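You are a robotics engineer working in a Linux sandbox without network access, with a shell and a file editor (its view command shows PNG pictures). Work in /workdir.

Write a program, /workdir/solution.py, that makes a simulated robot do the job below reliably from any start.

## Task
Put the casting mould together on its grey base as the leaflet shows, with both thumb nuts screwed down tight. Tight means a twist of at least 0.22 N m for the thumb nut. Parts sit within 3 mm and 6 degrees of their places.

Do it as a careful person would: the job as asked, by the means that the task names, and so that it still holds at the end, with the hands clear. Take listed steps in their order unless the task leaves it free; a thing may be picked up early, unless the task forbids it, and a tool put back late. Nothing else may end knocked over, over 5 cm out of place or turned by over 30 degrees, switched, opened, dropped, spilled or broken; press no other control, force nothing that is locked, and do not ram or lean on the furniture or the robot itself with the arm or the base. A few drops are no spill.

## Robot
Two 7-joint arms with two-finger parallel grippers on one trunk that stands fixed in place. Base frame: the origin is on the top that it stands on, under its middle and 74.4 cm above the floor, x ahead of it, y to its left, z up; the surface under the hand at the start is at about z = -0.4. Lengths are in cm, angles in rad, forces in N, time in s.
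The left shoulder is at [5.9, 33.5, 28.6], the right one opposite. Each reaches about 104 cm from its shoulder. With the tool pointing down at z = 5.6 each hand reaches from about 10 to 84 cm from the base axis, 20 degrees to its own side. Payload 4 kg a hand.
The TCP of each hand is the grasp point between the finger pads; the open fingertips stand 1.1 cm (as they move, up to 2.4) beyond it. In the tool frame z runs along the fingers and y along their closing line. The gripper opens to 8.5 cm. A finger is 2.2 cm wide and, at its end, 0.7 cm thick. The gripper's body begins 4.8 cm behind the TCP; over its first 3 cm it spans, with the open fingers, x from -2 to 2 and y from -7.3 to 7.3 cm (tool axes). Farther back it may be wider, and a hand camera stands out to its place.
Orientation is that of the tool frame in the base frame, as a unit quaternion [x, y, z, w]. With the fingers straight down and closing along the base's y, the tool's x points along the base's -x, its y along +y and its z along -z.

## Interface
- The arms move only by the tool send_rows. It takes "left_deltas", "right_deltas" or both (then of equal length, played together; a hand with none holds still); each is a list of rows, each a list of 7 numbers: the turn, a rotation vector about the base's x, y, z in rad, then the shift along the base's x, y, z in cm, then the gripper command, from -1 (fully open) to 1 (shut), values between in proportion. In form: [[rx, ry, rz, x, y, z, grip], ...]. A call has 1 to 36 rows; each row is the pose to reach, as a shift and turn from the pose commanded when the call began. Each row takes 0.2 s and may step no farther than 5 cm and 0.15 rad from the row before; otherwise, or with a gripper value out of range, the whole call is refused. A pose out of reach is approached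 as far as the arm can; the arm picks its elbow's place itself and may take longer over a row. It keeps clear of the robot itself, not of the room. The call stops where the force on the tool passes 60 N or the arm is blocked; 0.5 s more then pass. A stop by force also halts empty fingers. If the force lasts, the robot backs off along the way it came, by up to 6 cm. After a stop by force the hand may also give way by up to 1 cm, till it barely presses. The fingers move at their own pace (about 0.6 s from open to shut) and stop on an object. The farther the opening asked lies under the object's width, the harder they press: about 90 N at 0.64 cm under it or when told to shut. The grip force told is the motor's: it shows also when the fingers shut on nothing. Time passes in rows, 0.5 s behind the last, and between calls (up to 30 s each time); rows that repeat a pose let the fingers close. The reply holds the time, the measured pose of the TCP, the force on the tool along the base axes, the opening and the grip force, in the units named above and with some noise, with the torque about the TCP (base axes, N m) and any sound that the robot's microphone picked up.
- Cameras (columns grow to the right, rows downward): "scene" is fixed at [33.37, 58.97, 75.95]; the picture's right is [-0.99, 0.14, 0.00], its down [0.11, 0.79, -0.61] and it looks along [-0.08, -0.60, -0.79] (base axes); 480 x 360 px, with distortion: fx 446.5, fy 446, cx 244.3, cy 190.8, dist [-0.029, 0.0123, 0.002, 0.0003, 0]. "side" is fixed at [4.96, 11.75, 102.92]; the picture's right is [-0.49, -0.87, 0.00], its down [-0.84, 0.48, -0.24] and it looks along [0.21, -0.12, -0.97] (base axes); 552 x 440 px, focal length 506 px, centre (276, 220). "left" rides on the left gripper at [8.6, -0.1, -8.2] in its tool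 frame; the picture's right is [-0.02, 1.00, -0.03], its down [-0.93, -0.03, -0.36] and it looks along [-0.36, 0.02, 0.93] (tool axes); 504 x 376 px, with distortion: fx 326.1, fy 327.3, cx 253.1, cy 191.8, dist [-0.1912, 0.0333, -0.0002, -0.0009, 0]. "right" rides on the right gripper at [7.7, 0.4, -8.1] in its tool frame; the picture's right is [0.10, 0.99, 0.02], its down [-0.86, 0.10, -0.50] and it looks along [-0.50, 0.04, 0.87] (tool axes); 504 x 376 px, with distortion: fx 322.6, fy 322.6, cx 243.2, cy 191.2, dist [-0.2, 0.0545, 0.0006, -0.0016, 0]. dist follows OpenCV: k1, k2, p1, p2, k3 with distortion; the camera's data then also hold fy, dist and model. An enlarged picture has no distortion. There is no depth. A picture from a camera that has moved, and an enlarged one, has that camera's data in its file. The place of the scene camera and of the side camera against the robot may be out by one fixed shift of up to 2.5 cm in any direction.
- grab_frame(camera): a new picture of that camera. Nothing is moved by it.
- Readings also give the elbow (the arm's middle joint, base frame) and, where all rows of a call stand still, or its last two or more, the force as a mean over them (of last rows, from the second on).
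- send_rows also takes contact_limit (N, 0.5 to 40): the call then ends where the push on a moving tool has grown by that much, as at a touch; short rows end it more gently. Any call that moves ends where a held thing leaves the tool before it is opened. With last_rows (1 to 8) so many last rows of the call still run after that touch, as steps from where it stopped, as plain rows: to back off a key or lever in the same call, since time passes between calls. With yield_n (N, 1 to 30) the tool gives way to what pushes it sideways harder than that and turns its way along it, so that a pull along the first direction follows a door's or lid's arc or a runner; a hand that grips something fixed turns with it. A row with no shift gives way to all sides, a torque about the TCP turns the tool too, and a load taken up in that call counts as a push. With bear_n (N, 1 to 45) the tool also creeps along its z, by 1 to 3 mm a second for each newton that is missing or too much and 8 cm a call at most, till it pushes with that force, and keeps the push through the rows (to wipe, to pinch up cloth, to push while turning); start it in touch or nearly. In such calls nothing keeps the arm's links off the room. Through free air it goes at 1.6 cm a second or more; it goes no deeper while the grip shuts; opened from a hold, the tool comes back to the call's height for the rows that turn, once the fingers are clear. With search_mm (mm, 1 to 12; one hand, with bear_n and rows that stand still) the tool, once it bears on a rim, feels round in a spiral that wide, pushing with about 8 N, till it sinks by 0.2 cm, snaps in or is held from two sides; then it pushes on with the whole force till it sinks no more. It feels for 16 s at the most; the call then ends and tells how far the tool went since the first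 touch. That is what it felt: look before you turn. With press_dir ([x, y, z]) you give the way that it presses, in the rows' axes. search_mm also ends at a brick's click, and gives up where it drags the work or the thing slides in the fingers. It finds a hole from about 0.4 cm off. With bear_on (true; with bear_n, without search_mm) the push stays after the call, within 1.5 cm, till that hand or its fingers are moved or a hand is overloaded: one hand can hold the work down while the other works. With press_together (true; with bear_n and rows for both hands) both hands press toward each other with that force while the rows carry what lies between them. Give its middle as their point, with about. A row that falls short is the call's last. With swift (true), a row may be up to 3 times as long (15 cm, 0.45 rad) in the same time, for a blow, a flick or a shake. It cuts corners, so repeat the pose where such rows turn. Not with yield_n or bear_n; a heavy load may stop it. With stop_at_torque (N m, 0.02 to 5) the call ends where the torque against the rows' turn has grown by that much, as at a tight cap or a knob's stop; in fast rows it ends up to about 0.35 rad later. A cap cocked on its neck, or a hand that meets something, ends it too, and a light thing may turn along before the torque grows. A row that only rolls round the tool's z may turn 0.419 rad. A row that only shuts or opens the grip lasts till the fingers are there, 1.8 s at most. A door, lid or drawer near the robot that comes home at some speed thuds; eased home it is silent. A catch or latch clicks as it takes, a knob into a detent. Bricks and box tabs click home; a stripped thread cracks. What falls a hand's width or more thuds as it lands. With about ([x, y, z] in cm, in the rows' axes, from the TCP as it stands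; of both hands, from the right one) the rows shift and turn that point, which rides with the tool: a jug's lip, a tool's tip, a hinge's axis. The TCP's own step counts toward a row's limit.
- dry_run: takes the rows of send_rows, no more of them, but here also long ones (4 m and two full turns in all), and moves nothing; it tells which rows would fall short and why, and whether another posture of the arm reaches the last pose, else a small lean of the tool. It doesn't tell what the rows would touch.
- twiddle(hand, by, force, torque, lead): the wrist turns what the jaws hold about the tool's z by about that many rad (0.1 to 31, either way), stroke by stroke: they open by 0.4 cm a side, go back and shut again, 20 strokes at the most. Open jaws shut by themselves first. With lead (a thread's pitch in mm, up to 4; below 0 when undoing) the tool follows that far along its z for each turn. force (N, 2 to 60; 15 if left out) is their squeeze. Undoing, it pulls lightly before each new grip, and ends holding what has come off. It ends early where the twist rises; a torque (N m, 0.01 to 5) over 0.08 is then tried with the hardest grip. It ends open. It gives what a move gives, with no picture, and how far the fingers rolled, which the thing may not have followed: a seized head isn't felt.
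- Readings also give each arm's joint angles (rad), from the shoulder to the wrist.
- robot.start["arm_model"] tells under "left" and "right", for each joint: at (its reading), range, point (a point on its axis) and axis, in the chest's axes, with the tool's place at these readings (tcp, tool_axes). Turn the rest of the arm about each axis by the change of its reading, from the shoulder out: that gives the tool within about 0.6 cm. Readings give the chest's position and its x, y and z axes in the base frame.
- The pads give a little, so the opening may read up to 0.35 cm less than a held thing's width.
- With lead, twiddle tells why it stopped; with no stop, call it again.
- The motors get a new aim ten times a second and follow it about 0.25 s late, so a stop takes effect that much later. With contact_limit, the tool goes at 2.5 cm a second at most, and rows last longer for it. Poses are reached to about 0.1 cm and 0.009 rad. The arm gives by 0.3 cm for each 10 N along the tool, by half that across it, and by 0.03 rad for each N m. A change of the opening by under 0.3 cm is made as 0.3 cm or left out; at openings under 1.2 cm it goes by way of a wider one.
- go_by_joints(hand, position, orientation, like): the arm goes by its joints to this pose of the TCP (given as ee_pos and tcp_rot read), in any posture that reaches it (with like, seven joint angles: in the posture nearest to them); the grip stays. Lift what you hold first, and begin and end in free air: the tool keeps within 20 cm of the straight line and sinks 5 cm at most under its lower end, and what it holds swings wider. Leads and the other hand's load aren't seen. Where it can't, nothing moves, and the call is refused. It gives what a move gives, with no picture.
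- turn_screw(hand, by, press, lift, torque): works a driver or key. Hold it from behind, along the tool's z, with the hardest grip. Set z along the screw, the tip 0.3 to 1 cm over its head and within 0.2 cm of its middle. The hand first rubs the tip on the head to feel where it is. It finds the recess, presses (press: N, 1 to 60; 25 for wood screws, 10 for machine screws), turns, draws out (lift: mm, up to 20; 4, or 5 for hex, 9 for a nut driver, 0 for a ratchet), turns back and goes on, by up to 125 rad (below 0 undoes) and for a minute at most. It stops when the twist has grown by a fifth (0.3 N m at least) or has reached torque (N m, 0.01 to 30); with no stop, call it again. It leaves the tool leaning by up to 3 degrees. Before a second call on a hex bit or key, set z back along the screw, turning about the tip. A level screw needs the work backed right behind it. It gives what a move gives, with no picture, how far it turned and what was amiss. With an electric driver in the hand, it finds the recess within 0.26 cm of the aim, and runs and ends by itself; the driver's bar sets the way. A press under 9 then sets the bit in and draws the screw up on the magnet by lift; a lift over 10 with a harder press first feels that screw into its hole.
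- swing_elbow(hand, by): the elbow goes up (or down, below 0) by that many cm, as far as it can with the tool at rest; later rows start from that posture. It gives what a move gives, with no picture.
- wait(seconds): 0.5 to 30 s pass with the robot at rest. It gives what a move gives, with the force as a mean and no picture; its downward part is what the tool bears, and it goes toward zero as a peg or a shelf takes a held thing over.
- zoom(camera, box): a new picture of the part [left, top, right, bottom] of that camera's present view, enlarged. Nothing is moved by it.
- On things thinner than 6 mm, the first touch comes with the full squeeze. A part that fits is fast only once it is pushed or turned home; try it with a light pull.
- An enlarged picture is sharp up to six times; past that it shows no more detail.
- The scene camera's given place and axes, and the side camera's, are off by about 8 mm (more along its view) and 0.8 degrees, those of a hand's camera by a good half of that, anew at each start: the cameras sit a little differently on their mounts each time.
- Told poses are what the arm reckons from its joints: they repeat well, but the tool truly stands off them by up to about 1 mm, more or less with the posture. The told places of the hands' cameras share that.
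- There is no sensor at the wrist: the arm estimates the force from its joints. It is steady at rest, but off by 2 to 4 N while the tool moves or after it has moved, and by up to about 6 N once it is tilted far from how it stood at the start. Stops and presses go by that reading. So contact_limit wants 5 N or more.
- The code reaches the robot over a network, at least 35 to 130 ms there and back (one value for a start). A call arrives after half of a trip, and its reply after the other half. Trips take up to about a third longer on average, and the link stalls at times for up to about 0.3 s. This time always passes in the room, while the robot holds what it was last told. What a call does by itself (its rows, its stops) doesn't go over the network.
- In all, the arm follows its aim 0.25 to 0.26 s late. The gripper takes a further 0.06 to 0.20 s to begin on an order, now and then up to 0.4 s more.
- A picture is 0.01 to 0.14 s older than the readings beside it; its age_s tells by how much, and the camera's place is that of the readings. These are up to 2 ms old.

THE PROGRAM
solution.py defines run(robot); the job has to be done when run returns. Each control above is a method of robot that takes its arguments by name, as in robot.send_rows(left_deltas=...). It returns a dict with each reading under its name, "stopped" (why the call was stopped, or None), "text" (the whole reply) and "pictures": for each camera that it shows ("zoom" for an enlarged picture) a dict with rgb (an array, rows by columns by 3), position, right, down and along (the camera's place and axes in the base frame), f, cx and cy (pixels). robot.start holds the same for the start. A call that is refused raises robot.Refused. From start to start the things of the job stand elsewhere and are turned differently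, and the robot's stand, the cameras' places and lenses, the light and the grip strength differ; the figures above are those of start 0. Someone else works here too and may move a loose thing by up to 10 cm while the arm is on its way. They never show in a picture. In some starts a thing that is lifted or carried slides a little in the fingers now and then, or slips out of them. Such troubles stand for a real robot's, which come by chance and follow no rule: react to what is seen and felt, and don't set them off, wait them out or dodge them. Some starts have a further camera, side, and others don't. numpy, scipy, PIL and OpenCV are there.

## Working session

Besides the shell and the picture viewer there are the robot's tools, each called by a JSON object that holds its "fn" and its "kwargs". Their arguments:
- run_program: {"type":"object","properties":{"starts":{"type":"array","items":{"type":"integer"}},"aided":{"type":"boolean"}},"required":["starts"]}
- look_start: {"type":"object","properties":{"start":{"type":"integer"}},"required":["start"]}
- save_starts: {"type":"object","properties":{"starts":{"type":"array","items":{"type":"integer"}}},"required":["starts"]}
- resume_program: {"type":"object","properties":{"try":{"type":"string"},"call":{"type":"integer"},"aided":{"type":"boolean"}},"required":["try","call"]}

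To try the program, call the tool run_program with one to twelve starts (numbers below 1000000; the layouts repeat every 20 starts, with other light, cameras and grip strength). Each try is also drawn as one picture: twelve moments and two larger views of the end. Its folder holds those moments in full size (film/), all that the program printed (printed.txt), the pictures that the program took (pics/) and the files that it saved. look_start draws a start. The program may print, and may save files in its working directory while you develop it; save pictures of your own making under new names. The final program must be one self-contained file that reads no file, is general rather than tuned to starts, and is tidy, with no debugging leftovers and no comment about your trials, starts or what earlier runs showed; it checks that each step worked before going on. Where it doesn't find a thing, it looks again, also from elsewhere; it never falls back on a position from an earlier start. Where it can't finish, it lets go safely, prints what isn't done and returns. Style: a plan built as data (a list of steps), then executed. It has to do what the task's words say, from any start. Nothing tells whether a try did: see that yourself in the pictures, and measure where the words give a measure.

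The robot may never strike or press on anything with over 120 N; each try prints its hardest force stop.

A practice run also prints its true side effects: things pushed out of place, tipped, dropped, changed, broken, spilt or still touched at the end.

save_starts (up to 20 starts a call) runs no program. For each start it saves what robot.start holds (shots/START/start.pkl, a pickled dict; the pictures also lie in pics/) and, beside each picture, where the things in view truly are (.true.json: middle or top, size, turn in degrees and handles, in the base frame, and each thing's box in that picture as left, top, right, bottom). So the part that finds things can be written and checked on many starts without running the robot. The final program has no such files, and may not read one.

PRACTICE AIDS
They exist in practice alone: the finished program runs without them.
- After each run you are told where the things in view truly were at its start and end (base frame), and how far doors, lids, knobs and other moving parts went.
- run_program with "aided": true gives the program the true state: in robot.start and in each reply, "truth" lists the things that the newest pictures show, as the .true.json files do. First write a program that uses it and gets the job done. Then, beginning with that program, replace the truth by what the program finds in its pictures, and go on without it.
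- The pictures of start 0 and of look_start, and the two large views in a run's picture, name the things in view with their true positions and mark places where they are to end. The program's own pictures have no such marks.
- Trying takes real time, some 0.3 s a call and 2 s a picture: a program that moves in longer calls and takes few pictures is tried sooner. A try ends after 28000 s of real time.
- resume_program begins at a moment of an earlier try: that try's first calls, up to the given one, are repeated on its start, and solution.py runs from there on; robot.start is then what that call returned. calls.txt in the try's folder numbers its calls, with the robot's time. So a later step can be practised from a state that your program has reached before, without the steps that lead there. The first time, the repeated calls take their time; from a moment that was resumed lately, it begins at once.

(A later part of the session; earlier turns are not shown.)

```bash
cd /workdir && cat src/g_job.py
```

```text
# ---------------------------------------------------------------- looking

# Where the cameras stand and what they look at, to cover the table.
LOOKOUTS = [("right", (32, -14, 40), (30, -24)), ("right", (22, -8, 38), (10, -14)),
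            ("right", (32, 5, 40), (34, 5)), ("left", (30, 34, 40), (30, 32)),
            ("left", (22, 10, 38), (10, 14))]
MORE_LOOKOUTS = [("left", (22, 48, 36), (12, 44)), ("left", (36, 22, 36), (42, 24)),
                 ("right", (38, -20, 36), (44, -24)), ("right", (28, -28, 36), (24, -38))]
# The last joint's angle, the tool's lean and its height over the base, for calibration.
CALIBRATION_VIEWS = [(2.4, 0, 20), (2.4, 0, 12), (1.2, 0.5, 12), (0, 0, 12), (0, -0.45, 14), (-1.6, 0.2, 12)]


class Eyes:
    """Finds things with the hand cameras and keeps the scene up to date."""

    def __init__(self, hands, scene, pilot):
        self.hands, self.scene, self.pilot = hands, scene, pilot

    def overview(self, name, eye, target):
        """Four enlarged pictures from about that place; none if the arm can't get there."""
        hand = self.hands[HANDS.index(name)]
        stance = self.pilot.viewpoint(hand, hand.facing(eye, (*target, 0)))
        if not stance:
            return []
        self.pilot.go(hand, stance)
        return [hand.picture(low, low + 0.52) for low in 0.48 * np.array([(0, 0), (1, 0), (0, 1), (1, 1)])]

    def survey(self):
        """Finds the base and the mat, calibrates the cameras, and notes where the parts lie."""
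        scene = self.scene
        stops = [pictures for lookout in LOOKOUTS if (pictures := self.overview(*lookout))]
        found, scale = spot_base(stops[-3:], 1.8)
        if found.support < 0.5:
            raise Setback("the base was not found")
        scene.base, scene.scale = Part(None, Shape(*base_model(), scale), found.pose), scale
        scene.furnish(*spot_mat(stops, scene.table - 0.5))
        self.calibrate()
        for picture in itertools.chain(*stops):
            picture.hand.correct(picture)
        scene.furnish(*spot_mat(stops, scene.table))
        scene.shapes = {kind: Shape(*kind.model(), scene.scale) for kind in KINDS}
        scene.parts = [Part(kind, scene.shapes[kind], scene.base.pose, astray=True)
                       for kind in KINDS for _ in seats_of(kind)]
        for kind in KINDS:
            self.spot(kind, stops)
        for lookout in MORE_LOOKOUTS:
            if any(part.astray for part in scene.parts) and (pictures := self.overview(*lookout)):
                for kind in filter(scene.strays, KINDS):
                    self.spot(kind, [pictures])

    def calibrate(self):
        scene, sightings = self.scene, []
        for hand in self.hands[::-1]:
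            greys = []
            for view in CALIBRATION_VIEWS[::1 if hand.joints[6] > 0.4 else -1]:
                stance = self.calibration_stance(hand, *view)
                if not stance:
                    continue
                self.pilot.go(hand, stance)
                picture = hand.picture_of(scene.base.pose[None, :3, 3], 9)
                found = fit(scene.base.shape, scene.base.pose, [picture], (1.2, 1.2, 1.8, 0.02, 0.02, 0.06))
                found = closely(scene.base.shape, found.pose, [picture], (1, 1, 1, 0.1, 0.1, 0.1))
                if found.support > 0.75:
                    sightings.append((hand.name, picture.told, inverse(picture.pose) @ found.pose))
                    greys.append(grey_of(found.pose, scene.scale, picture))
            if len(greys) < 3:
                raise Setback(f"the {hand.name} camera saw too little of the base")
            hand.balance = hand.balance * 90 / np.median(greys, 0)
        pose, scene.scale, corrections = calibrate(sightings, scene.scale)
        scene.base = Part(None, Shape(*base_model(), scene.scale), pose)
        scene.table = pose[2, 3] - BASE_THICKNESS * scene.scale
        for hand in self.hands:
            hand.correction = corrections[hand.name]

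    def calibration_stance(self, hand, roll, tilt, height):
        middle = self.scene.base.pose[:3, 3]
        sideways = np.cross(Z, unit((middle - hand.chain.points[0]) * (1, 1, 0)))
        for lean in (0, 0.3, 0.6):
            poses = [shift(middle + height * Z) @ turn(lean * sideways) @ turn(yaw * Z) @ DOWN @ turn(tilt * Y)
                     for yaw in np.arange(16) * PI / 8]
            stances = [self.pilot.viewpoint(hand, [pose]) for pose in poses]
            stance = cheapest(s._replace(cost=abs(s.joints[6] - roll)) for s in stances if s)
            if stance and stance.cost < 0.7:
                return stance
        return None

    def standing_height(self, kind):
        return self.scene.table + self.scene.shapes[kind].half[2] + kind.plate * RACK_FLOOR * self.scene.scale

    def stands(self, part):
        """Whether a part stands upright on the table or in the rack."""
        upright = abs(part.pose[2, 2]) if part.kind.reversible else part.pose[2, 2]
        return upright > 0.99 and abs(part.pose[2, 3] - self.standing_height(part.kind)) < 0.4

    def spot(self, kind, stops):
        """Finds the missing parts of a kind, as far as the pictures show them standing upright."""
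        scene, shape = self.scene, self.scene.shapes[kind]
        hidden = [scene.floor(RACK_TOP * scene.scale)] if kind.plate else []
        found = []
        for pictures in stops:
            matches = standing_matches(kind, shape, pictures, self.standing_height(kind),
                                       area_around(pictures[0].eye, 38))
            for score, pose in [match for match in matches if self.vacant(kind, match[1])][:6]:
                result = fit(shape, pose, pictures, (0.25, 0.25, 0.1, 0, 0, 0.3 / np.linalg.norm(shape.half[:2])),
                             hidden + scene.things() + scene.stand)
                if result.support > 0.78 and result.share > 0.4:
                    found.append((score + result.support, result.pose))
        for _, pose in sorted(found, key=lambda pair: -pair[0]):
            if scene.strays(kind) and self.vacant(kind, pose):
                scene.note(scene.strays(kind)[0], pose)
                if kind.plate:
                    scene.slots.append(pose)

    def vacant(self, kind, pose):
        """Whether a part can be here: not in another thing, nor among the neighbour's round caps."""
        if kind.turns == 0 and (inverse(self.scene.mat) @ pose)[1, 3] > self.scene.edges[1]:
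            return False
        return clearance(np.array([[*pose[:3, 3], 0.7]]), self.scene.things() + self.scene.stand) > 0

    def look_at(self, target, reach, flaw=lambda ray: 12 * (1 - ray[2])):
        """A picture of what lies within reach of a target, from above unless flaw() says otherwise."""
        hand = self.pilot.look(target, flaw)
        return hand and hand.picture_of(target[None], reach)

    def places_round(self, pose):
        """Places that cover the table, from that pose outward."""
        scene, (right, left) = self.scene, self.scene.edges
        grid = apply(scene.mat, np.array([(x, y, 1) for x in (-2, -17, -32, -47)
                                          for y in np.linspace(right + 5, left + 3, 7)]))
        here = np.r_[pose[:2, 3], scene.table + 1]
        return [here, *sorted(grid, key=lambda place: np.linalg.norm(place - here))]

    def find_mould(self):
        scene, mould, level = self.scene, self.scene.mould(), shift(self.scene.base.pose[2, 3] * Z)
        for place in self.places_round(scene.base.pose)[:6]:
            if picture := self.look_at(place, 24):
                view = FlatView([picture], level, 0.25, area_around(place, 28))
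                fits = [fit(mould, pose @ turn(yaw * Z), [picture], (0.6, 0.6, 0.1, 0, 0, 0.06), scene.stand)
                        for _, pose in view.matches(scene.base.shape, spun(level, 2, 0.08), level[2, 3], least=0.1)[:5]
                        for yaw in (0, PI)]
                found = max(fits, key=lambda f: f.evidence * (1 - 0.02 * angle(f.pose, scene.base.pose)),
                            default=Fit(None))
                if found.support > 0.65 and found.share > 0.6:
                    scene.move_mould(raised(found.pose, level[2, 3] - found.pose[2, 3]))
                    scene.base.astray = False
                    return
        raise Setback("the mould was not found")

    def search(self, part):
        """Looks all over the table for a part that may lie in any attitude."""
        scene = self.scene
        for place in self.places_round(part.pose):
            picture = self.look_at(place, 9 + part.shape.reach)
            leads = self.leads(part, picture, place) if picture else []
            for _ in range(2):
                near = [lead for lead in leads if distance(lead, leads[0]) < 2.5]
                leads = [lead for lead in leads if distance(lead, leads[0]) >= 2.5]
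                if near and (pose := self.confirm(part, near[:5])) is not None:
                    for other in scene.parts:
                        inside = clearance(skin(other.solids(), 0.7), part.shape.solids(pose)) < -0.2
                        other.astray |= inside and other.seat is None
                    scene.note(part, pose)
                    return

    def possible(self, part, pose, depth):
        """Whether a part can lie so, without being another one of its kind or that deep in something fixed."""
        scene = self.scene
        if any(not other.astray and alike(part.kind, other.pose, pose, 1.2, 0.4) for other in scene.parts):
            return False
        fixed = [scene.floor(), *scene.base.solids()]
        return clearance(skin(part.shape.solids(pose), 1.0), fixed) > -depth

    def tumble(self, part, pose, pictures):
        """Fits a part whose pose is only roughly known in every respect."""
        for slack in (1.0, 0.4):
            pose = fit(part.shape, pose, pictures, slack * np.array([0.6, 0.6, 2, 0.22, 0.22, 0.12]),
                       self.scene.solids([part]), pointing(pose[:3, 3], pictures[0].eye)).pose
        fits = [closely(part.shape, pose, [picture], (0.1, 0.1, 0.1, 0, 0, 0), self.scene.solids([part]))
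                for picture in pictures]
        return Fit(pose, min(f.support for f in fits), min(f.share for f in fits), sum(f.evidence for f in fits))

    def leads(self, part, picture, place):
        """The poses at which one picture seems to show a part, the likeliest first."""
        scene, kind, shape = self.scene, part.kind, part.shape
        tinted, solids = kind.colour.mask(picture.rgb).astype(np.float32), scene.solids()
        if tinted.mean() < 0.001:
            return []
        known = np.vstack([other.shape.contour(other.pose, picture.eye)[0]
                           for other in [scene.base, *scene.parts] if not other.astray])
        standing = standing_matches(kind, shape, [picture], self.standing_height(kind), area_around(place, 22))
        guesses = []
        for pose in ([pose for _, pose in standing[:6]]
                     + tumbled_matches(kind, shape, picture, place, known[picture.shows(known, solids)])[:400]):
            if len(guesses) < 24 and not any(alike(kind, pose, other, 1.5, 0.3) for other in guesses):
                guesses += [pose] * self.possible(part, pose, 2.5)

        def tint(pose):
            points = skin(shape.solids(pose), 0.5)[:, :3]
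            return lookup(tinted, picture.project(points)[None])[0] @ picture.shows(points, solids) / len(points)

        fits = sorted((self.tumble(part, pose, [picture]) for pose in guesses if tint(pose) > 0.15),
                      key=lambda found: -found.evidence)
        return [found.pose for found in fits if found.support > 0.55 and self.possible(part, found.pose, 1.5)]

    def confirm(self, part, leads):
        """The pose of a part as pictures from two sides agree on it, or None."""
        middle, reach, axis = leads[0][:3, 3], part.shape.reach + 2, leads[0][:3, 2 - part.kind.plate]
        first = self.look_at(middle, reach)
        second = first and self.look_at(middle, reach, lambda ray: (
            20 * abs(ray @ unit(first.eye - middle) - 0.78) + 6 * max(0.45 - abs(ray @ axis), 0)))
        if not second:
            return None
        found = max((self.tumble(part, pose, [first, second]) for pose in leads), key=lambda f: f.evidence)
        found = max((self.tumble(part, found.pose @ flip, [first, second]) for flip in (np.eye(4), FLIP)),
                    key=lambda f: f.evidence)
        if found.support < 0.6 or found.share < 0.25 or not self.possible(part, found.pose, 0.5):
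            return None
        return self.settled(part, found.pose)

    def settled(self, part, pose):
        """The pose made exact where it shows that the part lies level, or on the table."""
        up = pose[2, :3]
        axis = np.round(0.5 * up / np.cos(0.08))
        pose = pose @ turn(np.cross(axis, up))
        if not part.kind.turns:
            pose = pose @ turn(np.arctan2(pose[2, 1], pose[2, 0]) * Z)
        lift = apply(pose, part.shape.points)[:, 2].min() - self.scene.table
        return raised(pose, -lift) if lift < 0.3 else pose

    def refit(self, part, pictures, slack, pivot=None):
        return fit(part.shape, part.pose, pictures, slack, self.scene.solids([part]), pivot)

    def check_loose(self, hand, part, slack):
        """Looks whether a part still lies as it lay, and notes its exact place."""
        picture = hand.picture_of(part.points(), 1 + slack)
        spin = 0.1 * bool(part.kind.turns or abs(part.pose[2, 2]) < 0.99)
        found = self.refit(part, [picture], (slack, slack, 0.02, 0, 0, spin), shift(part.pose[:3, 3]))
        if found.support < 0.5:
            part.astray = True
            raise Setback(f"a {part.kind.name} is not where it was")
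        part.pose = found.pose

    def mould_pictures(self, hand, part, slack):
        """Pictures of a part at the mould from both hands, made to agree on where the mould is."""
        scene, mould, pictures = self.scene, self.scene.mould(), []
        foot = shift(*part.pose[:2, 3], scene.base.pose[2, 3] + 1)
        points = np.vstack([part.points(), apply(foot, np.r_[np.eye(3), -np.eye(3)] * (4, 4, 1))])
        for viewer in (hand, self.pilot.other(hand)):
            picture = viewer.picture_of(points, 2.5)
            picture.fingers += [b.at(hand.pose) for b in finger_boxes(hand.opening) if viewer is not hand]
            found = fit(mould, scene.base.pose, [picture], (slack, slack, 0.15, 0.002, 0.002, 0.05 * slack),
                        scene.solids(scene.built()), foot)
            if viewer is hand:
                if found.support < 0.45:
                    scene.base.astray = True
                    raise Setback("the mould is not where it was")
                scene.move_mould(found.pose)
            if found.support > 0.45:
                picture.reseat(scene.base.pose @ inverse(found.pose))
                pictures.append(picture)
        return pictures

    def check_held(self, hand, pictures, slack):
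        """Measures how the part lies in the fingers."""
        part = hand.load
        for slide in (slack, 1.4):
            slip = (slide, 0.15, slide, 0.02, 0.3 * slide, 0.01)
            found = self.refit(part, pictures, slip, hand.pose @ shift(0, 0, 1.5))
            if found.support > 0.5:
                spin = difference(np.eye(4), inverse(found.pose) @ part.pose)[5] * (not part.kind.turns)
                part.pose = found.pose @ turn(spin * Z)
                hand.hold = inverse(part.pose) @ hand.pose
                return
        raise Setback(f"the {part.kind.name} does not show in the fingers")

    def sight_spot(self, hand, spot, slack):
        """Measures the held part over a free spot; gives that spot."""
        self.check_held(hand, [viewer.picture_of(hand.load.points(), 2) for viewer in self.hands], slack)
        return spot

    def sight_seat(self, hand, seat, slack):
        """Measures the held part against the mould; gives the pose at which it will go in."""
        part, scene = hand.load, self.scene
        pictures = self.mould_pictures(hand, part, slack)
        self.check_held(hand, pictures, slack)
        guides = scene.guides(part.shape, seat) if part.kind.plate else []
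        for guide in guides:
            found = self.refit(guide, pictures, (0.06, 0.06, 0.01, 0, 0, 0.06 / guide.shape.half[0]))
            if found.support > 0.6 and found.share > 0.3:
                guide.pose = found.pose
        place = scene.base.pose @ seat
        if not guides:
            return place
        arms = np.array([difference(place, guide.pose)[:3] for guide in guides]) * (1, 1, 0)
        plays = np.array([difference(scene.base.pose @ guide.seat, guide.pose)[:3] for guide in guides]) * (1, 1, 0)
        return moved(place, np.r_[plays.mean(0), np.cross(arms, plays).sum(0) / (arms ** 2).sum()])

    def check_seated(self, hand, part):
        """Looks whether a part that was let go sits in its seat."""
        pictures = self.mould_pictures(hand, part, 0.25)
        found = self.refit(part, pictures, (0.2, 0.2, 0.3, 0.03, 0.03, 0.05 * bool(part.kind.turns)))
        if found.support > 0.5:
            self.scene.note(part, found.pose)
        if part.seat is None:
            part.astray = True
            raise Setback(f"a {part.kind.name} does not sit in its place")

    def check_nut(self, hand, nut):
        """Measures where a nut is on its stud; gives the gap under it."""
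        found = self.refit(nut, self.mould_pictures(hand, nut, 0.4), (0.1, 0.1, 0.5, 0, 0, 0))
        if found.support < 0.45:
            nut.seat, nut.astray = None, True
            raise Setback("a thumb nut does not show on its stud")
        nut.pose = found.pose
        return self.scene.gap_under(nut)


# ---------------------------------------------------------------- the work

# Where a part is tried in turn, round the place at which it should go in.
PROBES = [(0, 0), (0, 0), (0.06, 0), (-0.06, 0), (0, 0.06), (0, -0.06), *circle(0.12, count=8)]
ATTITUDES = [turn(vector) for vector in (0 * X, PI * X, PI / 2 * X, -PI / 2 * X, PI / 2 * Y, -PI / 2 * Y)]
TRIES = 12
FREE_TWIST, SNUG_TWIST, TIGHT_TWIST = 0.07, 0.12, 0.35


class Worker:
    """Carries out the steps of the plan."""

    def __init__(self, robot):
        readings = dict(robot.start)
        self.hands = [Hand(robot, name, readings) for name in HANDS]
        self.scene = Scene(self.hands)
        self.pilot = Pilot(self.hands, self.scene)
        self.eyes = Eyes(self.hands, self.scene, self.pilot)

    def carry_out(self, step):
        """Works at a step, again and again after setbacks; tells whether it got done."""
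        for _ in range(TRIES):
            try:
                for hand in sorted(self.hands, key=lambda hand: bool(hand.load)):
                    hand.leave()
                step.action(self, *step.arguments)
                return True
            except Setback as setback:
                print(f"{step.what}: {setback}")
        return False

    def look_over(self):
        self.eyes.survey()

    def take_stock(self, kind):
        if self.scene.base.astray:
            self.eyes.find_mould()
        for part in self.scene.strays(kind):
            self.eyes.search(part)

    def fill_seats(self, kind, seats):
        """Fits all parts of a kind; one that can't go in as it is held is put down or passed on first."""
        scene, pilot, rise = self.scene, self.pilot, kind.entry * self.scene.scale + 1.5
        for _ in range(8 * len(seats)):
            self.take_stock(kind)
            places = [scene.base.pose @ seat for seat in scene.open_seats(kind)]
            hand = next((hand for hand in self.hands if hand.load), None)
            if not places:
                return
            if not hand:
                self.pick(self.choose(kind, places, rise))
            elif (kind is not NUT or hand.hold[2, 2] < -0.995) and (access := pilot.put(hand, places, rise)):
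                self.insert(hand, access)
            elif access := pilot.put(hand, scene.spots(hand.load), 3.0):
                self.set_down(hand, access)
            elif meeting := pilot.meeting(hand, places, rise):
                self.hand_over(hand, meeting)
            else:
                self.put_aside(hand)
        raise Setback(f"no grip on a {kind.name} served")

    def choose(self, kind, places, rise):
        parts = self.scene.loose(kind)
        if not parts:
            raise Setback(f"no {kind.name} was found")
        fallen = [part for part in parts if not self.eyes.stands(part)]
        parts = fallen or parts
        grasp = (self.pilot.grasp(parts, places, rise, TILTS[:1] if kind is NUT else TILTS)
                 or self.pilot.grasp(parts, self.scene.spots(parts[0]), 3.0) or self.pilot.salvage(parts))
        if not grasp:
            parts[0].astray = True
            raise Setback(f"a {kind.name} can't be reached")
        return grasp

    def pick(self, grasp):
        hand, part, access = grasp.hand, grasp.part, grasp.access
        part.pose = access.place
        hand.grip(WIDEST)
        self.pilot.enter(hand, access)
        self.eyes.check_loose(hand, part, 0.6)
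        hand.grip(grasp.width + GAPE)
        hand.move(shift(3 * access.way) @ part.pose @ grasp.grip, 1.8)
        self.eyes.check_loose(hand, part, 0.3)
        part.astray = True
        self.take(grasp)
        part.astray = False
        hand.leave()

    def take(self, grasp):
        """Brings the open fingers round a part and shuts them on it."""
        hand, part = grasp.hand, grasp.part
        goal = part.pose @ grasp.grip
        hand.sink(goal, 0.3, grasp.access.way)
        if distance(hand.pose, goal) > 0.45:
            raise Setback(f"the fingers met something on the way to a {part.kind.name}")
        hand.grip(0)
        if not hand.feels(grasp.width):
            hand.asked = min(max(grasp.width, hand.opening) + GAPE, WIDEST)
            raise Setback(f"the fingers missed a {part.kind.name}")
        hand.load, hand.hold, hand.width = part, grasp.grip, grasp.width

    def hand_over(self, giver, meeting):
        grasp, part = meeting.take, giver.load
        taker = grasp.hand
        self.pilot.enter(giver, meeting.give)
        taker.grip(WIDEST)
        self.pilot.travel(taker, grasp.access.hover)
        taker.visit = grasp.access
        giver.move(meeting.give.place @ giver.hold, 1.8)
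        self.eyes.sight_spot(giver, None, 0.7)
        taker.grip(grasp.width + GAPE)
        taker.move(part.pose @ grasp.grip @ shift(-4 * Z), 1.8)
        self.eyes.sight_spot(giver, None, 0.3)
        self.take(grasp)
        self.release(giver)
        giver.leave()
        taker.leave()

    def lower(self, hand, access, entry, sight):
        """Lowers the held part into the place that sight() gives, and feels round where it catches."""
        part = hand.load
        self.pilot.enter(hand, access)
        self.pilot.watch(hand, part, hand.hold)
        height, misses = entry * self.scene.scale, 0
        hand.move(raised(sight(0.7), height + 1.2) @ hand.hold, 1.0)
        while misses < len(PROBES):
            place = moved(sight(0.3), np.r_[PROBES[misses], 0, 0, 0, 0])
            hand.move(raised(place, height + 0.6) @ hand.hold, 0.3)
            hand.sink(raised(place, -0.3) @ hand.hold, 0.16)
            reached = part.pose[2, 3] - place[2, 3]
            if reached < 0.15:
                return
            misses, height = 0 if reached < height - 0.3 else misses + 1, reached
            hand.move(raised(hand.pose, 1.0), 0.5)
        raise Setback(f"a {part.kind.name} does not go in")

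    def release(self, hand):
        hand.load = None
        hand.grip(hand.opening + 1.0)

    def set_down(self, hand, access):
        entry = hand.load.kind.plate * (RACK_TOP - RACK_FLOOR)
        self.lower(hand, access, entry, lambda slack: self.eyes.sight_spot(hand, access.place, slack))
        hand.load.pose = access.place
        self.release(hand)
        hand.leave()

    def put_aside(self, hand):
        """Puts the held part down on whichever face the grip allows."""
        for attitude in ATTITUDES:
            if access := self.pilot.put(hand, self.scene.spots(hand.load, attitude), 3.0):
                self.set_down(hand, access)
                return
        raise Setback(f"there is no place to put a {hand.load.kind.name} down")

    def insert(self, hand, access):
        part, seat = hand.load, inverse(self.scene.base.pose) @ access.place
        self.lower(hand, access, part.kind.entry, lambda slack: self.eyes.sight_seat(hand, seat, slack))
        part.astray = True
        if part.kind is NUT:
            hand.load = None
            hand.twist(2 * PI, FREE_TWIST, PITCH * self.scene.scale)
        else:
            self.release(hand)
        hand.move(raised(hand.pose, 3), 1)
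        self.eyes.check_seated(hand, part)
        hand.leave()

    def reach_nut(self, nut):
        """Brings a hand over a nut on its stud, and the other one's camera beside it."""
        grasp = cheapest(grasp for hand in self.hands for grasp in self.pilot.picks(hand, nut, NUT.pinches[0], 0, []))
        if not grasp:
            raise Setback("a thumb nut can't be reached")
        grasp.hand.grip(grasp.width + GAPE)
        self.pilot.enter(grasp.hand, grasp.access)
        self.pilot.watch(grasp.hand, nut, grasp.grip)
        return grasp

    def turn_nut(self, grasp, by, torque):
        hand = grasp.hand
        hand.width = grasp.width
        middle = (grasp.part.pose @ grasp.grip)[:3, 3]
        hand.sink(shift(middle) @ turn(yaw_of(hand.pose @ DOWN) * Z) @ DOWN, 0.3)
        return hand.twist(by, torque, PITCH * self.scene.scale)

    def run_down(self, gap):
        """Runs the nuts down to that far above the collar: one tightened alone would lever it up."""
        self.fill_seats(NUT, seats_of(NUT))
        for nut in self.scene.all_of(NUT):
            if self.scene.gap_under(nut) > 2 * gap:
                grasp, before = self.reach_nut(nut), np.inf
                while (left := self.eyes.check_nut(grasp.hand, nut) - gap) > gap:
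                    if left > before - 0.02:
                        raise Setback("a thumb nut does not go down")
                    self.turn_nut(grasp, min(2 * PI * left / (PITCH * self.scene.scale), 30), FREE_TWIST)
                    before = left
                grasp.hand.leave()

    def tighten(self, torque):
        self.fill_seats(NUT, seats_of(NUT))
        for nut in sorted(self.scene.all_of(NUT), key=self.scene.gap_under, reverse=True):
            grasp = self.reach_nut(nut)
            self.eyes.check_nut(grasp.hand, nut)
            if not self.turn_nut(grasp, 12, torque):
                raise Setback("a thumb nut is not tight yet")
            if self.eyes.check_nut(grasp.hand, nut) > 0.12:
                raise Setback("a thumb nut is stuck above the collar")
            grasp.hand.leave()

    def stand_back(self):
        for hand in self.hands:
            if hand.load:
                self.put_aside(hand)
        for hand in self.hands:
            self.pilot.park(hand)


# ---------------------------------------------------------------- the plan
# A seat is (x, y, z, yaw) in the base's frame, in the kit's proportions.

Step = namedtuple("Step", "what action arguments", defaults=((),))
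STAND_BACK = Step("take the hands clear", Worker.stand_back)
PLAN = [
    Step("look over the table", Worker.look_over),
    Step("set the square cores on their pegs", Worker.fill_seats,
         (SQUARE_CORE, [(i * CORE_AT, -i * CORE_AT, CORE_HALF, 0) for i in BOTH])),
    Step("set the round cores on their pegs", Worker.fill_seats,
         (ROUND_CORE, [(i * CORE_AT, i * CORE_AT, CORE_HALF, 0) for i in BOTH])),
    Step("stand the posts in their sockets", Worker.fill_seats,
         (POST, [(i * POST_AT, j * POST_AT, 1.5, 0) for i in BOTH for j in BOTH])),
    Step("slide the walls into the posts", Worker.fill_seats,
         (WALL, [(0, i * POST_AT, 2, 0) for i in BOTH] + [(i * POST_AT, 0, 2, PI / 2) for i in BOTH])),
    Step("hang the blue divider in the walls", Worker.fill_seats, (BLUE_DIVIDER, [(0, 0, 2, 0)])),
    Step("cross it with the yellow divider", Worker.fill_seats, (YELLOW_DIVIDER, [(0, 0, 2, PI / 2)])),
    Step("lay the collar over the studs", Worker.fill_seats, (COLLAR, [(0, 0, WALL_TOP + 0.4, 0)])),
    Step("start the thumb nuts on the studs", Worker.fill_seats,
         (NUT, [(i * STUD_X, 0, COLLAR_TOP + NUT_HALF + NUT_TRAVEL, 0) for i in BOTH])),
    Step("run both nuts down to the collar", Worker.run_down, (0.04,)),
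    Step("draw both nuts snug", Worker.tighten, (SNUG_TWIST,)),
    Step("tighten both nuts", Worker.tighten, (TIGHT_TWIST,)),
    STAND_BACK,
]


def seats_of(kind):
    return next(step.arguments[1] for step in PLAN if step.arguments[:1] == (kind,))


def run(robot):
    worker = Worker(robot)
    for index, step in enumerate(PLAN):
        if not worker.carry_out(step):
            worker.carry_out(STAND_BACK)
            print("Not done: " + "; ".join(rest.what for rest in PLAN[index:]))
            return
    print("The mould is put together, with both thumb nuts tight.")
```

```bash
cd /workdir && cat src/c_vision.py src/d_arm.py
```

```text
# ---------------------------------------------------------------- pictures

def lookup(image, pixels):
    pixels = pixels.astype(np.float32)
    return cv2.remap(image, pixels[..., 0], pixels[..., 1], cv2.INTER_LINEAR,
                     borderMode=cv2.BORDER_REPLICATE)


def edge_field(image, faint=3.0):
    """For each pixel, the doubled direction of its gradient; about 1 long on a clear edge."""
    gx = cv2.Sobel(image, cv2.CV_32F, 1, 0, scale=1 / 8)
    gy = cv2.Sobel(image, cv2.CV_32F, 0, 1, scale=1 / 8)
    xx, yy, xy = (gx * gx).sum(2), (gy * gy).sum(2), (gx * gy).sum(2)
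    level = cv2.dilate(xx + yy, np.ones((3, 3))) + faint ** 2
    return np.dstack([xx - yy, 2 * xy]) / level[..., None]


def doubled(normals):
    return np.c_[normals[:, 0] ** 2 - normals[:, 1] ** 2, 2 * normals[:, 0] * normals[:, 1]]


class Picture:
    """A picture with its camera: `told` is the camera's given pose, `pose` the corrected one."""

    def __init__(self, data, hand=None):
        self.hand, self.fingers = hand, []
        self.raw = np.asarray(data["rgb"])
        self.rgb = self.raw.astype(np.float32)
        self.pose = self.told = make_pose(data["position"], [data["right"], data["down"], data["along"]])
        self.focal = np.array([data["f"], data.get("fy", data["f"])])
        self.centre = np.array([data["cx"], data["cy"]]) - 0.5
        self.lens = np.array(data.get("dist", np.zeros(5)), float)
        self.size = np.array(self.raw.shape[1::-1])

    @property
    def eye(self):
        return self.pose[:3, 3]

    def reseat(self, motion):
        """Moves the camera to where the picture shows it to be."""
        self.pose = motion @ self.pose

    def project(self, points, pose=None):
        pose = self.pose if pose is None else pose
        local = (points - pose[:3, 3]) @ pose[:3, :3]
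        depth = np.maximum(local[..., 2], 1e-3)
        x, y = local[..., 0] / depth, local[..., 1] / depth
        k1, k2, p1, p2, k3 = self.lens
        r2 = np.minimum(x * x + y * y, 1.6)
        gain = 1 + r2 * (k1 + r2 * (k2 + r2 * k3)) + 2 * np.clip(p1 * y + p2 * x, -0.01, 0.01)
        return np.stack([x * gain + p2 * r2, y * gain + p1 * r2], -1) * self.focal + self.centre

    def contains(self, pixels, border=3):
        return ((pixels > border) & (pixels < self.size - 1 - border)).all(-1)

    def shows(self, points, others=()):
        shown = self.contains(self.project(points))
        for solid in [*self.fingers, *others]:
            shown &= ~solid.hides(points, self.eye, 0.04)
        return shown


class Trace:
    """The edges of a shape at a pose, as one picture should show them."""

    def __init__(self, shape, pose, picture, others, pivot):
        points, tangents, weights = shape.contour(pose, picture.eye)
        shown = picture.shows(points, others)
        points, tangents = points[shown], tangents[shown]
        self.picture, self.weights = picture, weights[shown]
        self.share = self.weights.sum() / max(weights.sum(), 1)
        self.pixels = picture.project(points)
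        along = unit(picture.project(points + 0.01 * tangents) - self.pixels)
        self.along, self.normals = along, along[:, ::-1] * (1, -1)
        self.zoom = picture.focal[0] / np.linalg.norm(pose[:3, 3] - picture.eye)
        axes = pivot[:3, :3].T
        motions = [*axes, *(np.cross(axis, points - pivot[:3, 3]) for axis in axes)]
        self.flow = np.stack([picture.project(points + 1e-3 * m) - self.pixels
                              for m in motions], -1) * 1e3

    def offsets(self, window):
        """How far off, in pixels, the picture has an edge by each sample (nan for none)."""
        steps = np.arange(-np.ceil(window) - 1.5, np.ceil(window) + 1.6, 0.5)
        line = self.pixels[:, None] + steps[:, None] * self.normals[:, None]
        colours = sum(lookup(self.picture.rgb, line + t * self.along[:, None])
                      for t in (-1.5, 0, 1.5)) / 6
        rise = colours[:, 4:] + colours[:, 3:-1] - colours[:, 1:-3] - colours[:, :-4]
        slope = np.linalg.norm(rise, axis=2)
        before, here, after, steps = slope[:, :-2], slope[:, 1:-1], slope[:, 2:], steps[3:-3]
        peaks = (here >= before) & (here >= after) & (here > 5)
        merit = peaks * np.sqrt(here) * np.exp(-(steps / window) ** 2)
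        best = np.arange(len(merit)), merit.argmax(1)
        bend = np.minimum(before[best] - 2 * here[best] + after[best], -1e-6)
        found = steps[best[1]] + 0.25 * (before[best] - after[best]) / bend
        return np.where(merit[best] > 0, found, np.nan)


# support: the share of the edges in view that are found; share: how much of the shape is in view
Fit = namedtuple("Fit", "pose support share evidence", defaults=(0.0, 0.0, 0.0))


def traces_of(shape, pose, pictures, others, pivot):
    traces = [Trace(shape, pose, picture, others, pivot) for picture in pictures]
    return [trace for trace in traces if len(trace.weights) >= 6]


def nudged(pose, pivot, change):
    return pivot @ shift(change[:3]) @ turn(change[3:]) @ inverse(pivot) @ pose


def roughly(shape, pose, pictures, slack, others=(), pivot=None):
    """Searches within the slack (shifts and turns in the pivot's axes) for the best pose."""
    pivot = pose if pivot is None else pivot
    traces = traces_of(shape, pose, pictures, others, pivot)
    if not traces:
        return pose
    random, slack = np.random.default_rng(0), np.array(slack, float)
    fields = [edge_field(cv2.GaussianBlur(t.picture.rgb, (0, 0), 0.7)) for t in traces]
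    changes = np.r_[np.zeros((1, 6)), random.uniform(-1, 1, (3000, 6)) * slack]
    for spread in (0.12, 0.06, 0.03):
        scores = 0
        for trace, field in zip(traces, fields):
            some = slice(None, None, len(trace.weights) // 200 + 1)
            flow = trace.flow[some]
            sweep = np.median(np.linalg.norm(flow * slack, axis=(1, 2)))
            field = cv2.GaussianBlur(field, (0, 0), np.clip(0.5 * spread * sweep, 1, 12))
            pixels = trace.pixels[some] + np.tensordot(changes, flow, (1, 2))
            wanted = doubled(trace.normals[some]) * trace.weights[some, None]
            scores = scores + np.tensordot(lookup(field, pixels), wanted)
        scores *= 1 - 0.02 * ((changes / np.maximum(slack, 1e-6)) ** 2).sum(1)
        best = changes[np.argsort(-scores)[:20]]
        changes = np.r_[best, np.repeat(best, 50, 0) + random.normal(0, 0.6, (1000, 6)) * spread * slack]
    return nudged(pose, pivot, best[0])


def closely(shape, pose, pictures, slack, others=(), pivot=None):
    """Draws a pose that is about right onto the edges in the pictures."""
    pivot = pose if pivot is None else pivot
    stiffness = np.diag(1 / np.maximum(slack, 1e-6) ** 2)
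    change = np.zeros(6)
    for reach in (0.15, 0.08, 0.05, 0.04):
        traces = traces_of(shape, nudged(pose, pivot, change), pictures, others, pivot)
        if not traces:
            return Fit(pose)
        windows = [max(1.5, reach * trace.zoom) for trace in traces]
        misses = np.concatenate([t.offsets(w) / w for t, w in zip(traces, windows)])
        rates = np.concatenate([np.einsum("ni,nij->nj", t.normals, t.flow) / w
                                for t, w in zip(traces, windows)])
        weights = np.concatenate([trace.weights for trace in traces])
        misses, step = np.nan_to_num(misses, nan=1e3), np.zeros(6)
        for width in (1.0, 0.7, 0.5, 0.4, 0.4):
            trust = weights / (1 + ((misses - rates @ step) / width) ** 2) ** 2
            step = np.linalg.solve(rates.T * trust @ rates + stiffness,
                                   rates.T @ (trust * misses) - stiffness @ change)
        change += step
    support = np.average(np.abs(misses - rates @ step) < 0.6, weights=weights)
    return Fit(nudged(pose, pivot, change), support, max(trace.share for trace in traces),
               weights.sum() * (support - 0.5))


def fit(shape, pose, pictures, slack, others=(), pivot=None):
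    pivot = pose if pivot is None else pivot
    pose = roughly(shape, pose, pictures, slack, others, pivot)
    return closely(shape, pose, pictures, slack, others, pivot)


# ---------------------------------------------------------------- the arms

DOWN = turn(PI * Y)
WIDEST = 8.5
GAPE = 1.2  # how much wider than a part the fingers open to pass it


class Setback(Exception):
    """An attempt failed in a way that another one may mend."""


def fingertip(opening):
    """How far the fingertips stand beyond the TCP."""
    return np.sqrt(5.75 ** 2 - (opening / 2 - 0.55) ** 2) - 3.33


def finger_boxes(opening):
    tip, pad = fingertip(opening), opening / 2
    tiers = [(1.1, pad, pad + 0.75, tip, tip - 0.6), (1.1, pad, pad + 1.35, tip - 0.6, tip - 3.7),
             (1.4, pad, pad + 3.1, tip - 3.7, tip - 5.6), (1.95, pad, pad + 1.4, tip - 3.7, -4.5),
             (1.95, 0.6, pad + 1.2, -4.0, -7.0), (0.9, 3.0, 4.6 + pad / 2, tip - 5.0, -6.0),
             (0.9, 3.0, 6.3 + pad / 4, -5.0, -9.0)]
    return [box((-x, x), (i * y0, i * y1), zs) for x, y0, y1, *zs in tiers for i in BOTH]


def skin(boxes, step):
    """Points all over the boxes, as balls (x, y, z, radius) without size."""
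    points = []
    for b in boxes:
        axes = [np.linspace(-h, h, int(2 * h / step) + 2) for h in b.half]
        grid = np.stack(np.meshgrid(*axes), -1).reshape(-1, 3)
        grid = apply(b.pose, grid[(np.abs(grid) > b.half - 1e-6).any(1)])
        points.append(grid[b.gap(grid) < 0.2 * b.corner + 1e-3])
    points = np.vstack(points)
    return np.c_[points, np.zeros(len(points))]


def carried(poses, balls):
    """The balls, given in a frame, at each of that frame's poses."""
    return np.vstack([np.c_[apply(pose, balls[:, :3]), balls[:, 3]] for pose in poses])


def clearance(balls, solids, enough=3.0):
    """The least gap between balls and solids, as far as it is under `enough`."""
    low = (balls[:, :3] - balls[:, 3:]).min(0) - enough
    high = (balls[:, :3] + balls[:, 3:]).max(0) + enough
    for solid in solids:
        middle, span = solid.pose[:3, 3], np.abs(solid.pose[:3, :3]) @ solid.half
        if (middle + span > low).all() and (middle - span < high).all():
            near = balls[(np.abs(balls[:, :3] - middle) < span + balls[:, 3:] + enough).all(1)]
            if len(near):
                enough = min(enough, (solid.gap(near[:, :3]) - near[:, 3]).min())
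    return enough


class Chain:
    """The kinematics of one arm."""

    def __init__(self, model, chest):
        self.limits = np.array(model["range"])
        self.points, self.axes = np.array(model["point"]) + chest, unit(np.array(model["axis"]))
        self.tcp = make_pose(np.add(model["tcp"], chest), model["tool_axes"])
        upright = self.frames(-np.array([model["at"]]))[0]
        self.tcp = upright[6] @ self.tcp
        self.points = np.array([apply(f, p) for f, p in zip(upright, self.points)])
        self.axes = np.round([f[:3, :3] @ a for f, a in zip(upright, self.axes)])

    def frames(self, joints):
        """How each link is displaced, for each row of joint angles."""
        frame, frames = np.eye(4), []
        for point, axis, angles in zip(self.points, self.axes, joints.T):
            step = np.tile(np.eye(4), (len(angles), 1, 1))
            step[:, :3, :3] = Rotation.from_rotvec(angles[:, None] * axis).as_matrix()
            step[:, :3, 3] = point - step[:, :3, :3] @ point
            frame = frame @ step
            frames.append(frame)
        return np.stack(frames, 1)

    def tools(self, joints):
        return self.frames(joints)[:, 6] @ self.tcp

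    def balls(self, joints):
        """Balls that cover the arm from above the shoulder to the gripper's palm."""
        frames = self.frames(np.atleast_2d(joints))
        shoulder, elbow, wrist = (frames[:, i, :3] @ np.r_[self.points[i], 1] for i in (1, 3, 5))
        tcp = (frames[:, 6] @ self.tcp)[:, :3, 3]
        balls = [(elbow, 6.0), (wrist, 5.0)]
        balls += [(shoulder + t * (elbow - shoulder), 4.9) for t in np.linspace(0.4, 0.9, 6)]
        balls += [(elbow + t * (wrist - elbow), 4.3) for t in np.linspace(0.15, 0.85, 6)]
        balls += [(wrist + t * (tcp - wrist), 4.2) for t in np.linspace(0.12, 0.66, 6)]
        return np.vstack([np.c_[middle, np.full(len(middle), r)] for middle, r in balls])

    def postures(self, pose):
        """Joint angles for a pose, for several elbow places and both wrist flips, and their costs."""
        swivel = np.repeat([0, -0.3, 0.3, -0.6, 0.6, -1.0, 1.0], 2)
        flip, sign = np.resize(BOTH, len(swivel)), self.axes[:, 2]
        upper, fore = np.diff(self.points[[1, 3, 5], 2])
        goal = apply(pose @ inverse(self.tcp), self.points[5])
        aim = np.tile(goal - np.r_[self.points[0, :2], self.points[1, 2]], (len(swivel), 1))
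        for _ in range(3):
            bend = np.arccos(np.clip(((aim ** 2).sum(1) - upper ** 2 - fore ** 2) / (2 * upper * fore), -1, 1))
            out, aside = fore * np.sin(bend) * [np.cos(swivel), sign[2] * np.sin(swivel)]
            radial = np.sqrt(np.maximum((aim[:, :2] ** 2).sum(1) - aside ** 2, 0))
            joints = np.c_[sign[0] * (np.arctan2(aim[:, 1], aim[:, 0]) - np.arctan2(aside, radial)),
                           np.arctan2(radial, aim[:, 2]) - np.arctan2(out, upper + fore * np.cos(bend)),
                           swivel, bend]
            forearm = self.frames(joints)[:, 3]
            miss = goal - forearm[:, :3] @ np.r_[self.points[5], 1]
            aim += miss
        w = forearm[:, :3, :3].transpose(0, 2, 1) @ pose[:3, :3] @ self.tcp[:3, :3].T
        joints = np.c_[joints, sign[4] * np.arctan2(flip * w[:, 1, 2], flip * w[:, 0, 2]),
                       flip * np.arccos(np.clip(w[:, 2, 2], -1, 1)),
                       sign[6] * np.arctan2(flip * w[:, 2, 1], -flip * w[:, 2, 0])]
        spare = np.minimum(joints - self.limits[:, 0], self.limits[:, 1] - joints).min(1)
        cost = (0.6 * np.abs(swivel) + 0.2 * np.abs(joints[:, 4]) + 4 * np.maximum(0.3 - spare, 0)
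                + 3 * np.maximum(0.35 - np.abs(joints[:, 5]), 0) + 2 * np.maximum(0.9 - bend, 0))
        possible = (spare > 0.06) & (bend > 0.4) & (np.linalg.norm(miss, axis=1) < 0.3)
        return joints, np.where(possible, cost, np.inf)


class Hand:
    """One arm with its gripper and camera."""

    def __init__(self, robot, name, readings):
        self.robot, self.name, self.readings = robot, name, readings
        self.chain = Chain(robot.start["arm_model"][name], robot.start["chest position"])
        self.lens = Picture(robot.start["pictures"][name])
        self.told_mount = inverse(self.pose) @ self.lens.told
        self.correction, self.balance = np.eye(4), 1.0
        self.aim, self.asked = self.pose, WIDEST
        self.load, self.hold = None, None  # the part in the fingers, and the tool's pose in its frame
        self.width = 0.0                   # the part's width between the fingers
        self.visit = None                  # the access by which the hand has gone in among things

    def read(self, what):
        return np.array(self.readings[f"{self.name}_{what}"])

    @property
    def pose(self):
        return shift(self.read("ee_pos")) @ turn(Rotation.from_quat(self.read("tcp_rot")).as_rotvec())

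    @property
    def joints(self):
        return self.read("joint angles")

    @property
    def opening(self):
        return float(self.read("width"))

    @property
    def mount(self):
        return self.told_mount @ self.correction

    def balls(self, opening, step):
        """Balls, in the tool's frame, that cover the fingers, the palm and the cameras on the wrist."""
        return np.vstack([skin(finger_boxes(opening), step), self.body()])

    def body(self):
        return np.array([(*apply(self.mount, -1.2 * Z), 3.0), (-4.0, 0, -9.0, 2.8),
                         *((5.6, y, -16.3, 2.4) for y in (-3, 0, 3)), *((0, 0, -z, 4.2) for z in (10, 15, 20))])

    def call(self, control, **arguments):
        try:
            reply = getattr(self.robot, control)(**arguments)
        except self.robot.Refused as refusal:
            raise Setback(f"the {self.name} arm refused {control}: {refusal}") from None
        self.readings.update({key: value for key, value in reply.items() if key.startswith(HANDS)})
        if control != "zoom":
            self.aim = self.pose
        if part := self.load:
            part.pose = self.pose @ inverse(self.hold)
            if not self.feels(self.width) or "left the tool" in (reply["stopped"] or ""):
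                part.astray, self.load, self.asked = True, None, self.width + GAPE
                raise Setback(f"a {part.kind.name} slipped out of the fingers")
        return reply

    def feels(self, width):
        """Whether the fingers have stopped on something this wide."""
        return -min(0.4, width / 2) < self.opening - width < 0.3

    def send(self, changes, **options):
        grip = float(np.clip(1 - 2 * self.asked / WIDEST, -1, 1))
        rows = [[*map(float, change[3:]), *map(float, change[:3]), grip] for change in changes]
        aim = moved(self.aim, changes[-1])
        reply = self.call("send_rows", **{f"{self.name}_deltas": rows}, **options)
        self.aim = moved(aim, difference(aim, self.pose) * (1 if reply["stopped"] else 0.45))
        return reply

    def move(self, goal, step=2.5, **options):
        """Goes straight to a pose, in rows of about `step`."""
        change = difference(self.aim, goal)
        count = int(max(np.linalg.norm(change[:3]) / step, np.linalg.norm(change[3:]) / 0.1)) + 1
        return self.send(np.linspace(0, change, min(count, 36) + 1)[1:], **options)

    def sink(self, goal, step, way=Z):
        """Lines up with a pose and goes to it against `way`, or as far as the first touch."""
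        change = difference(self.aim, goal)
        depth = change[:3] @ way
        left = np.linspace(depth, 0, min(int(abs(depth) / step) + 1, 36) + 1)[1:]
        self.send(change - np.outer(left, np.r_[way, 0, 0, 0]), contact_limit=8)

    def grip(self, opening):
        self.asked = opening
        if abs(opening - self.opening) > 0.2:
            self.send(np.zeros((1, 6)))

    def leave(self):
        """Comes out from among things the way it went in."""
        if visit := self.visit:
            if not self.load:
                self.grip(self.asked)
            depth = difference(self.pose, visit.gate)[:3] @ visit.way
            if depth > 0.2:
                self.move(shift(depth * visit.way) @ self.pose, 0.9)
            self.move(visit.hover.pose, 2)
            self.visit = None

    def swing(self, goal, joints):
        """Goes to a pose by the joints."""
        reply = self.call("go_by_joints", hand=self.name, position=goal[:3, 3].tolist(),
                          orientation=Rotation.from_matrix(goal[:3, :3]).as_quat().tolist(), like=joints.tolist())
        if reply["stopped"] or distance(self.pose, goal) > 2:
            raise Setback(f"the {self.name} arm stopped on its way: {reply['stopped']}")

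    def twist(self, by, torque, pitch):
        """Screws a nut on; tells whether that ended because the twist rose to the torque."""
        reply = self.call("twiddle", hand=self.name, by=float(by), torque=torque, lead=float(10 * pitch))
        self.asked = self.width + GAPE
        return "rose to the torque" in (reply["stopped"] or "")

    def facing(self, eye, target):
        """The tool poses at which the camera looks from a place at a target."""
        return [pointing(eye, target) @ turn(roll * Z) @ inverse(self.mount) for roll in np.arange(12) * PI / 6]

    def picture(self, low, high):
        """An enlarged picture of a part of the view, given in shares of its width and height."""
        corners = np.r_[low * self.lens.size, high * self.lens.size]
        data = self.call("zoom", camera=self.name, box=corners.tolist())["pictures"]["zoom"]
        picture = Picture(data, self)
        self.correct(picture)
        tool = self.tool_in(picture)
        picture.fingers = [b.at(tool) for b in finger_boxes(self.opening)]
        return picture

    def correct(self, picture):
        picture.pose = picture.told @ self.correction
        picture.rgb = (picture.raw * self.balance).astype(np.float32)

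    def picture_of(self, points, border):
        """A picture that the points fill, with so many cm round them."""
        camera = self.pose @ self.mount
        around = points[:, None] + border * np.r_[camera[:3, :2].T, -camera[:3, :2].T]
        shares = np.clip(self.lens.project(around.reshape(-1, 3), camera) / self.lens.size, 0, 1)
        half = np.clip(np.ptp(shares, axis=0).max() / 2, 0.1, 0.5)
        middle = np.clip((shares.min(0) + shares.max(0)) / 2, half, 1 - half)
        return self.picture(middle - half, middle + half)

    def tool_in(self, picture):
        """The tool's pose at the time of a picture."""
        return picture.told @ inverse(self.told_mount)
```

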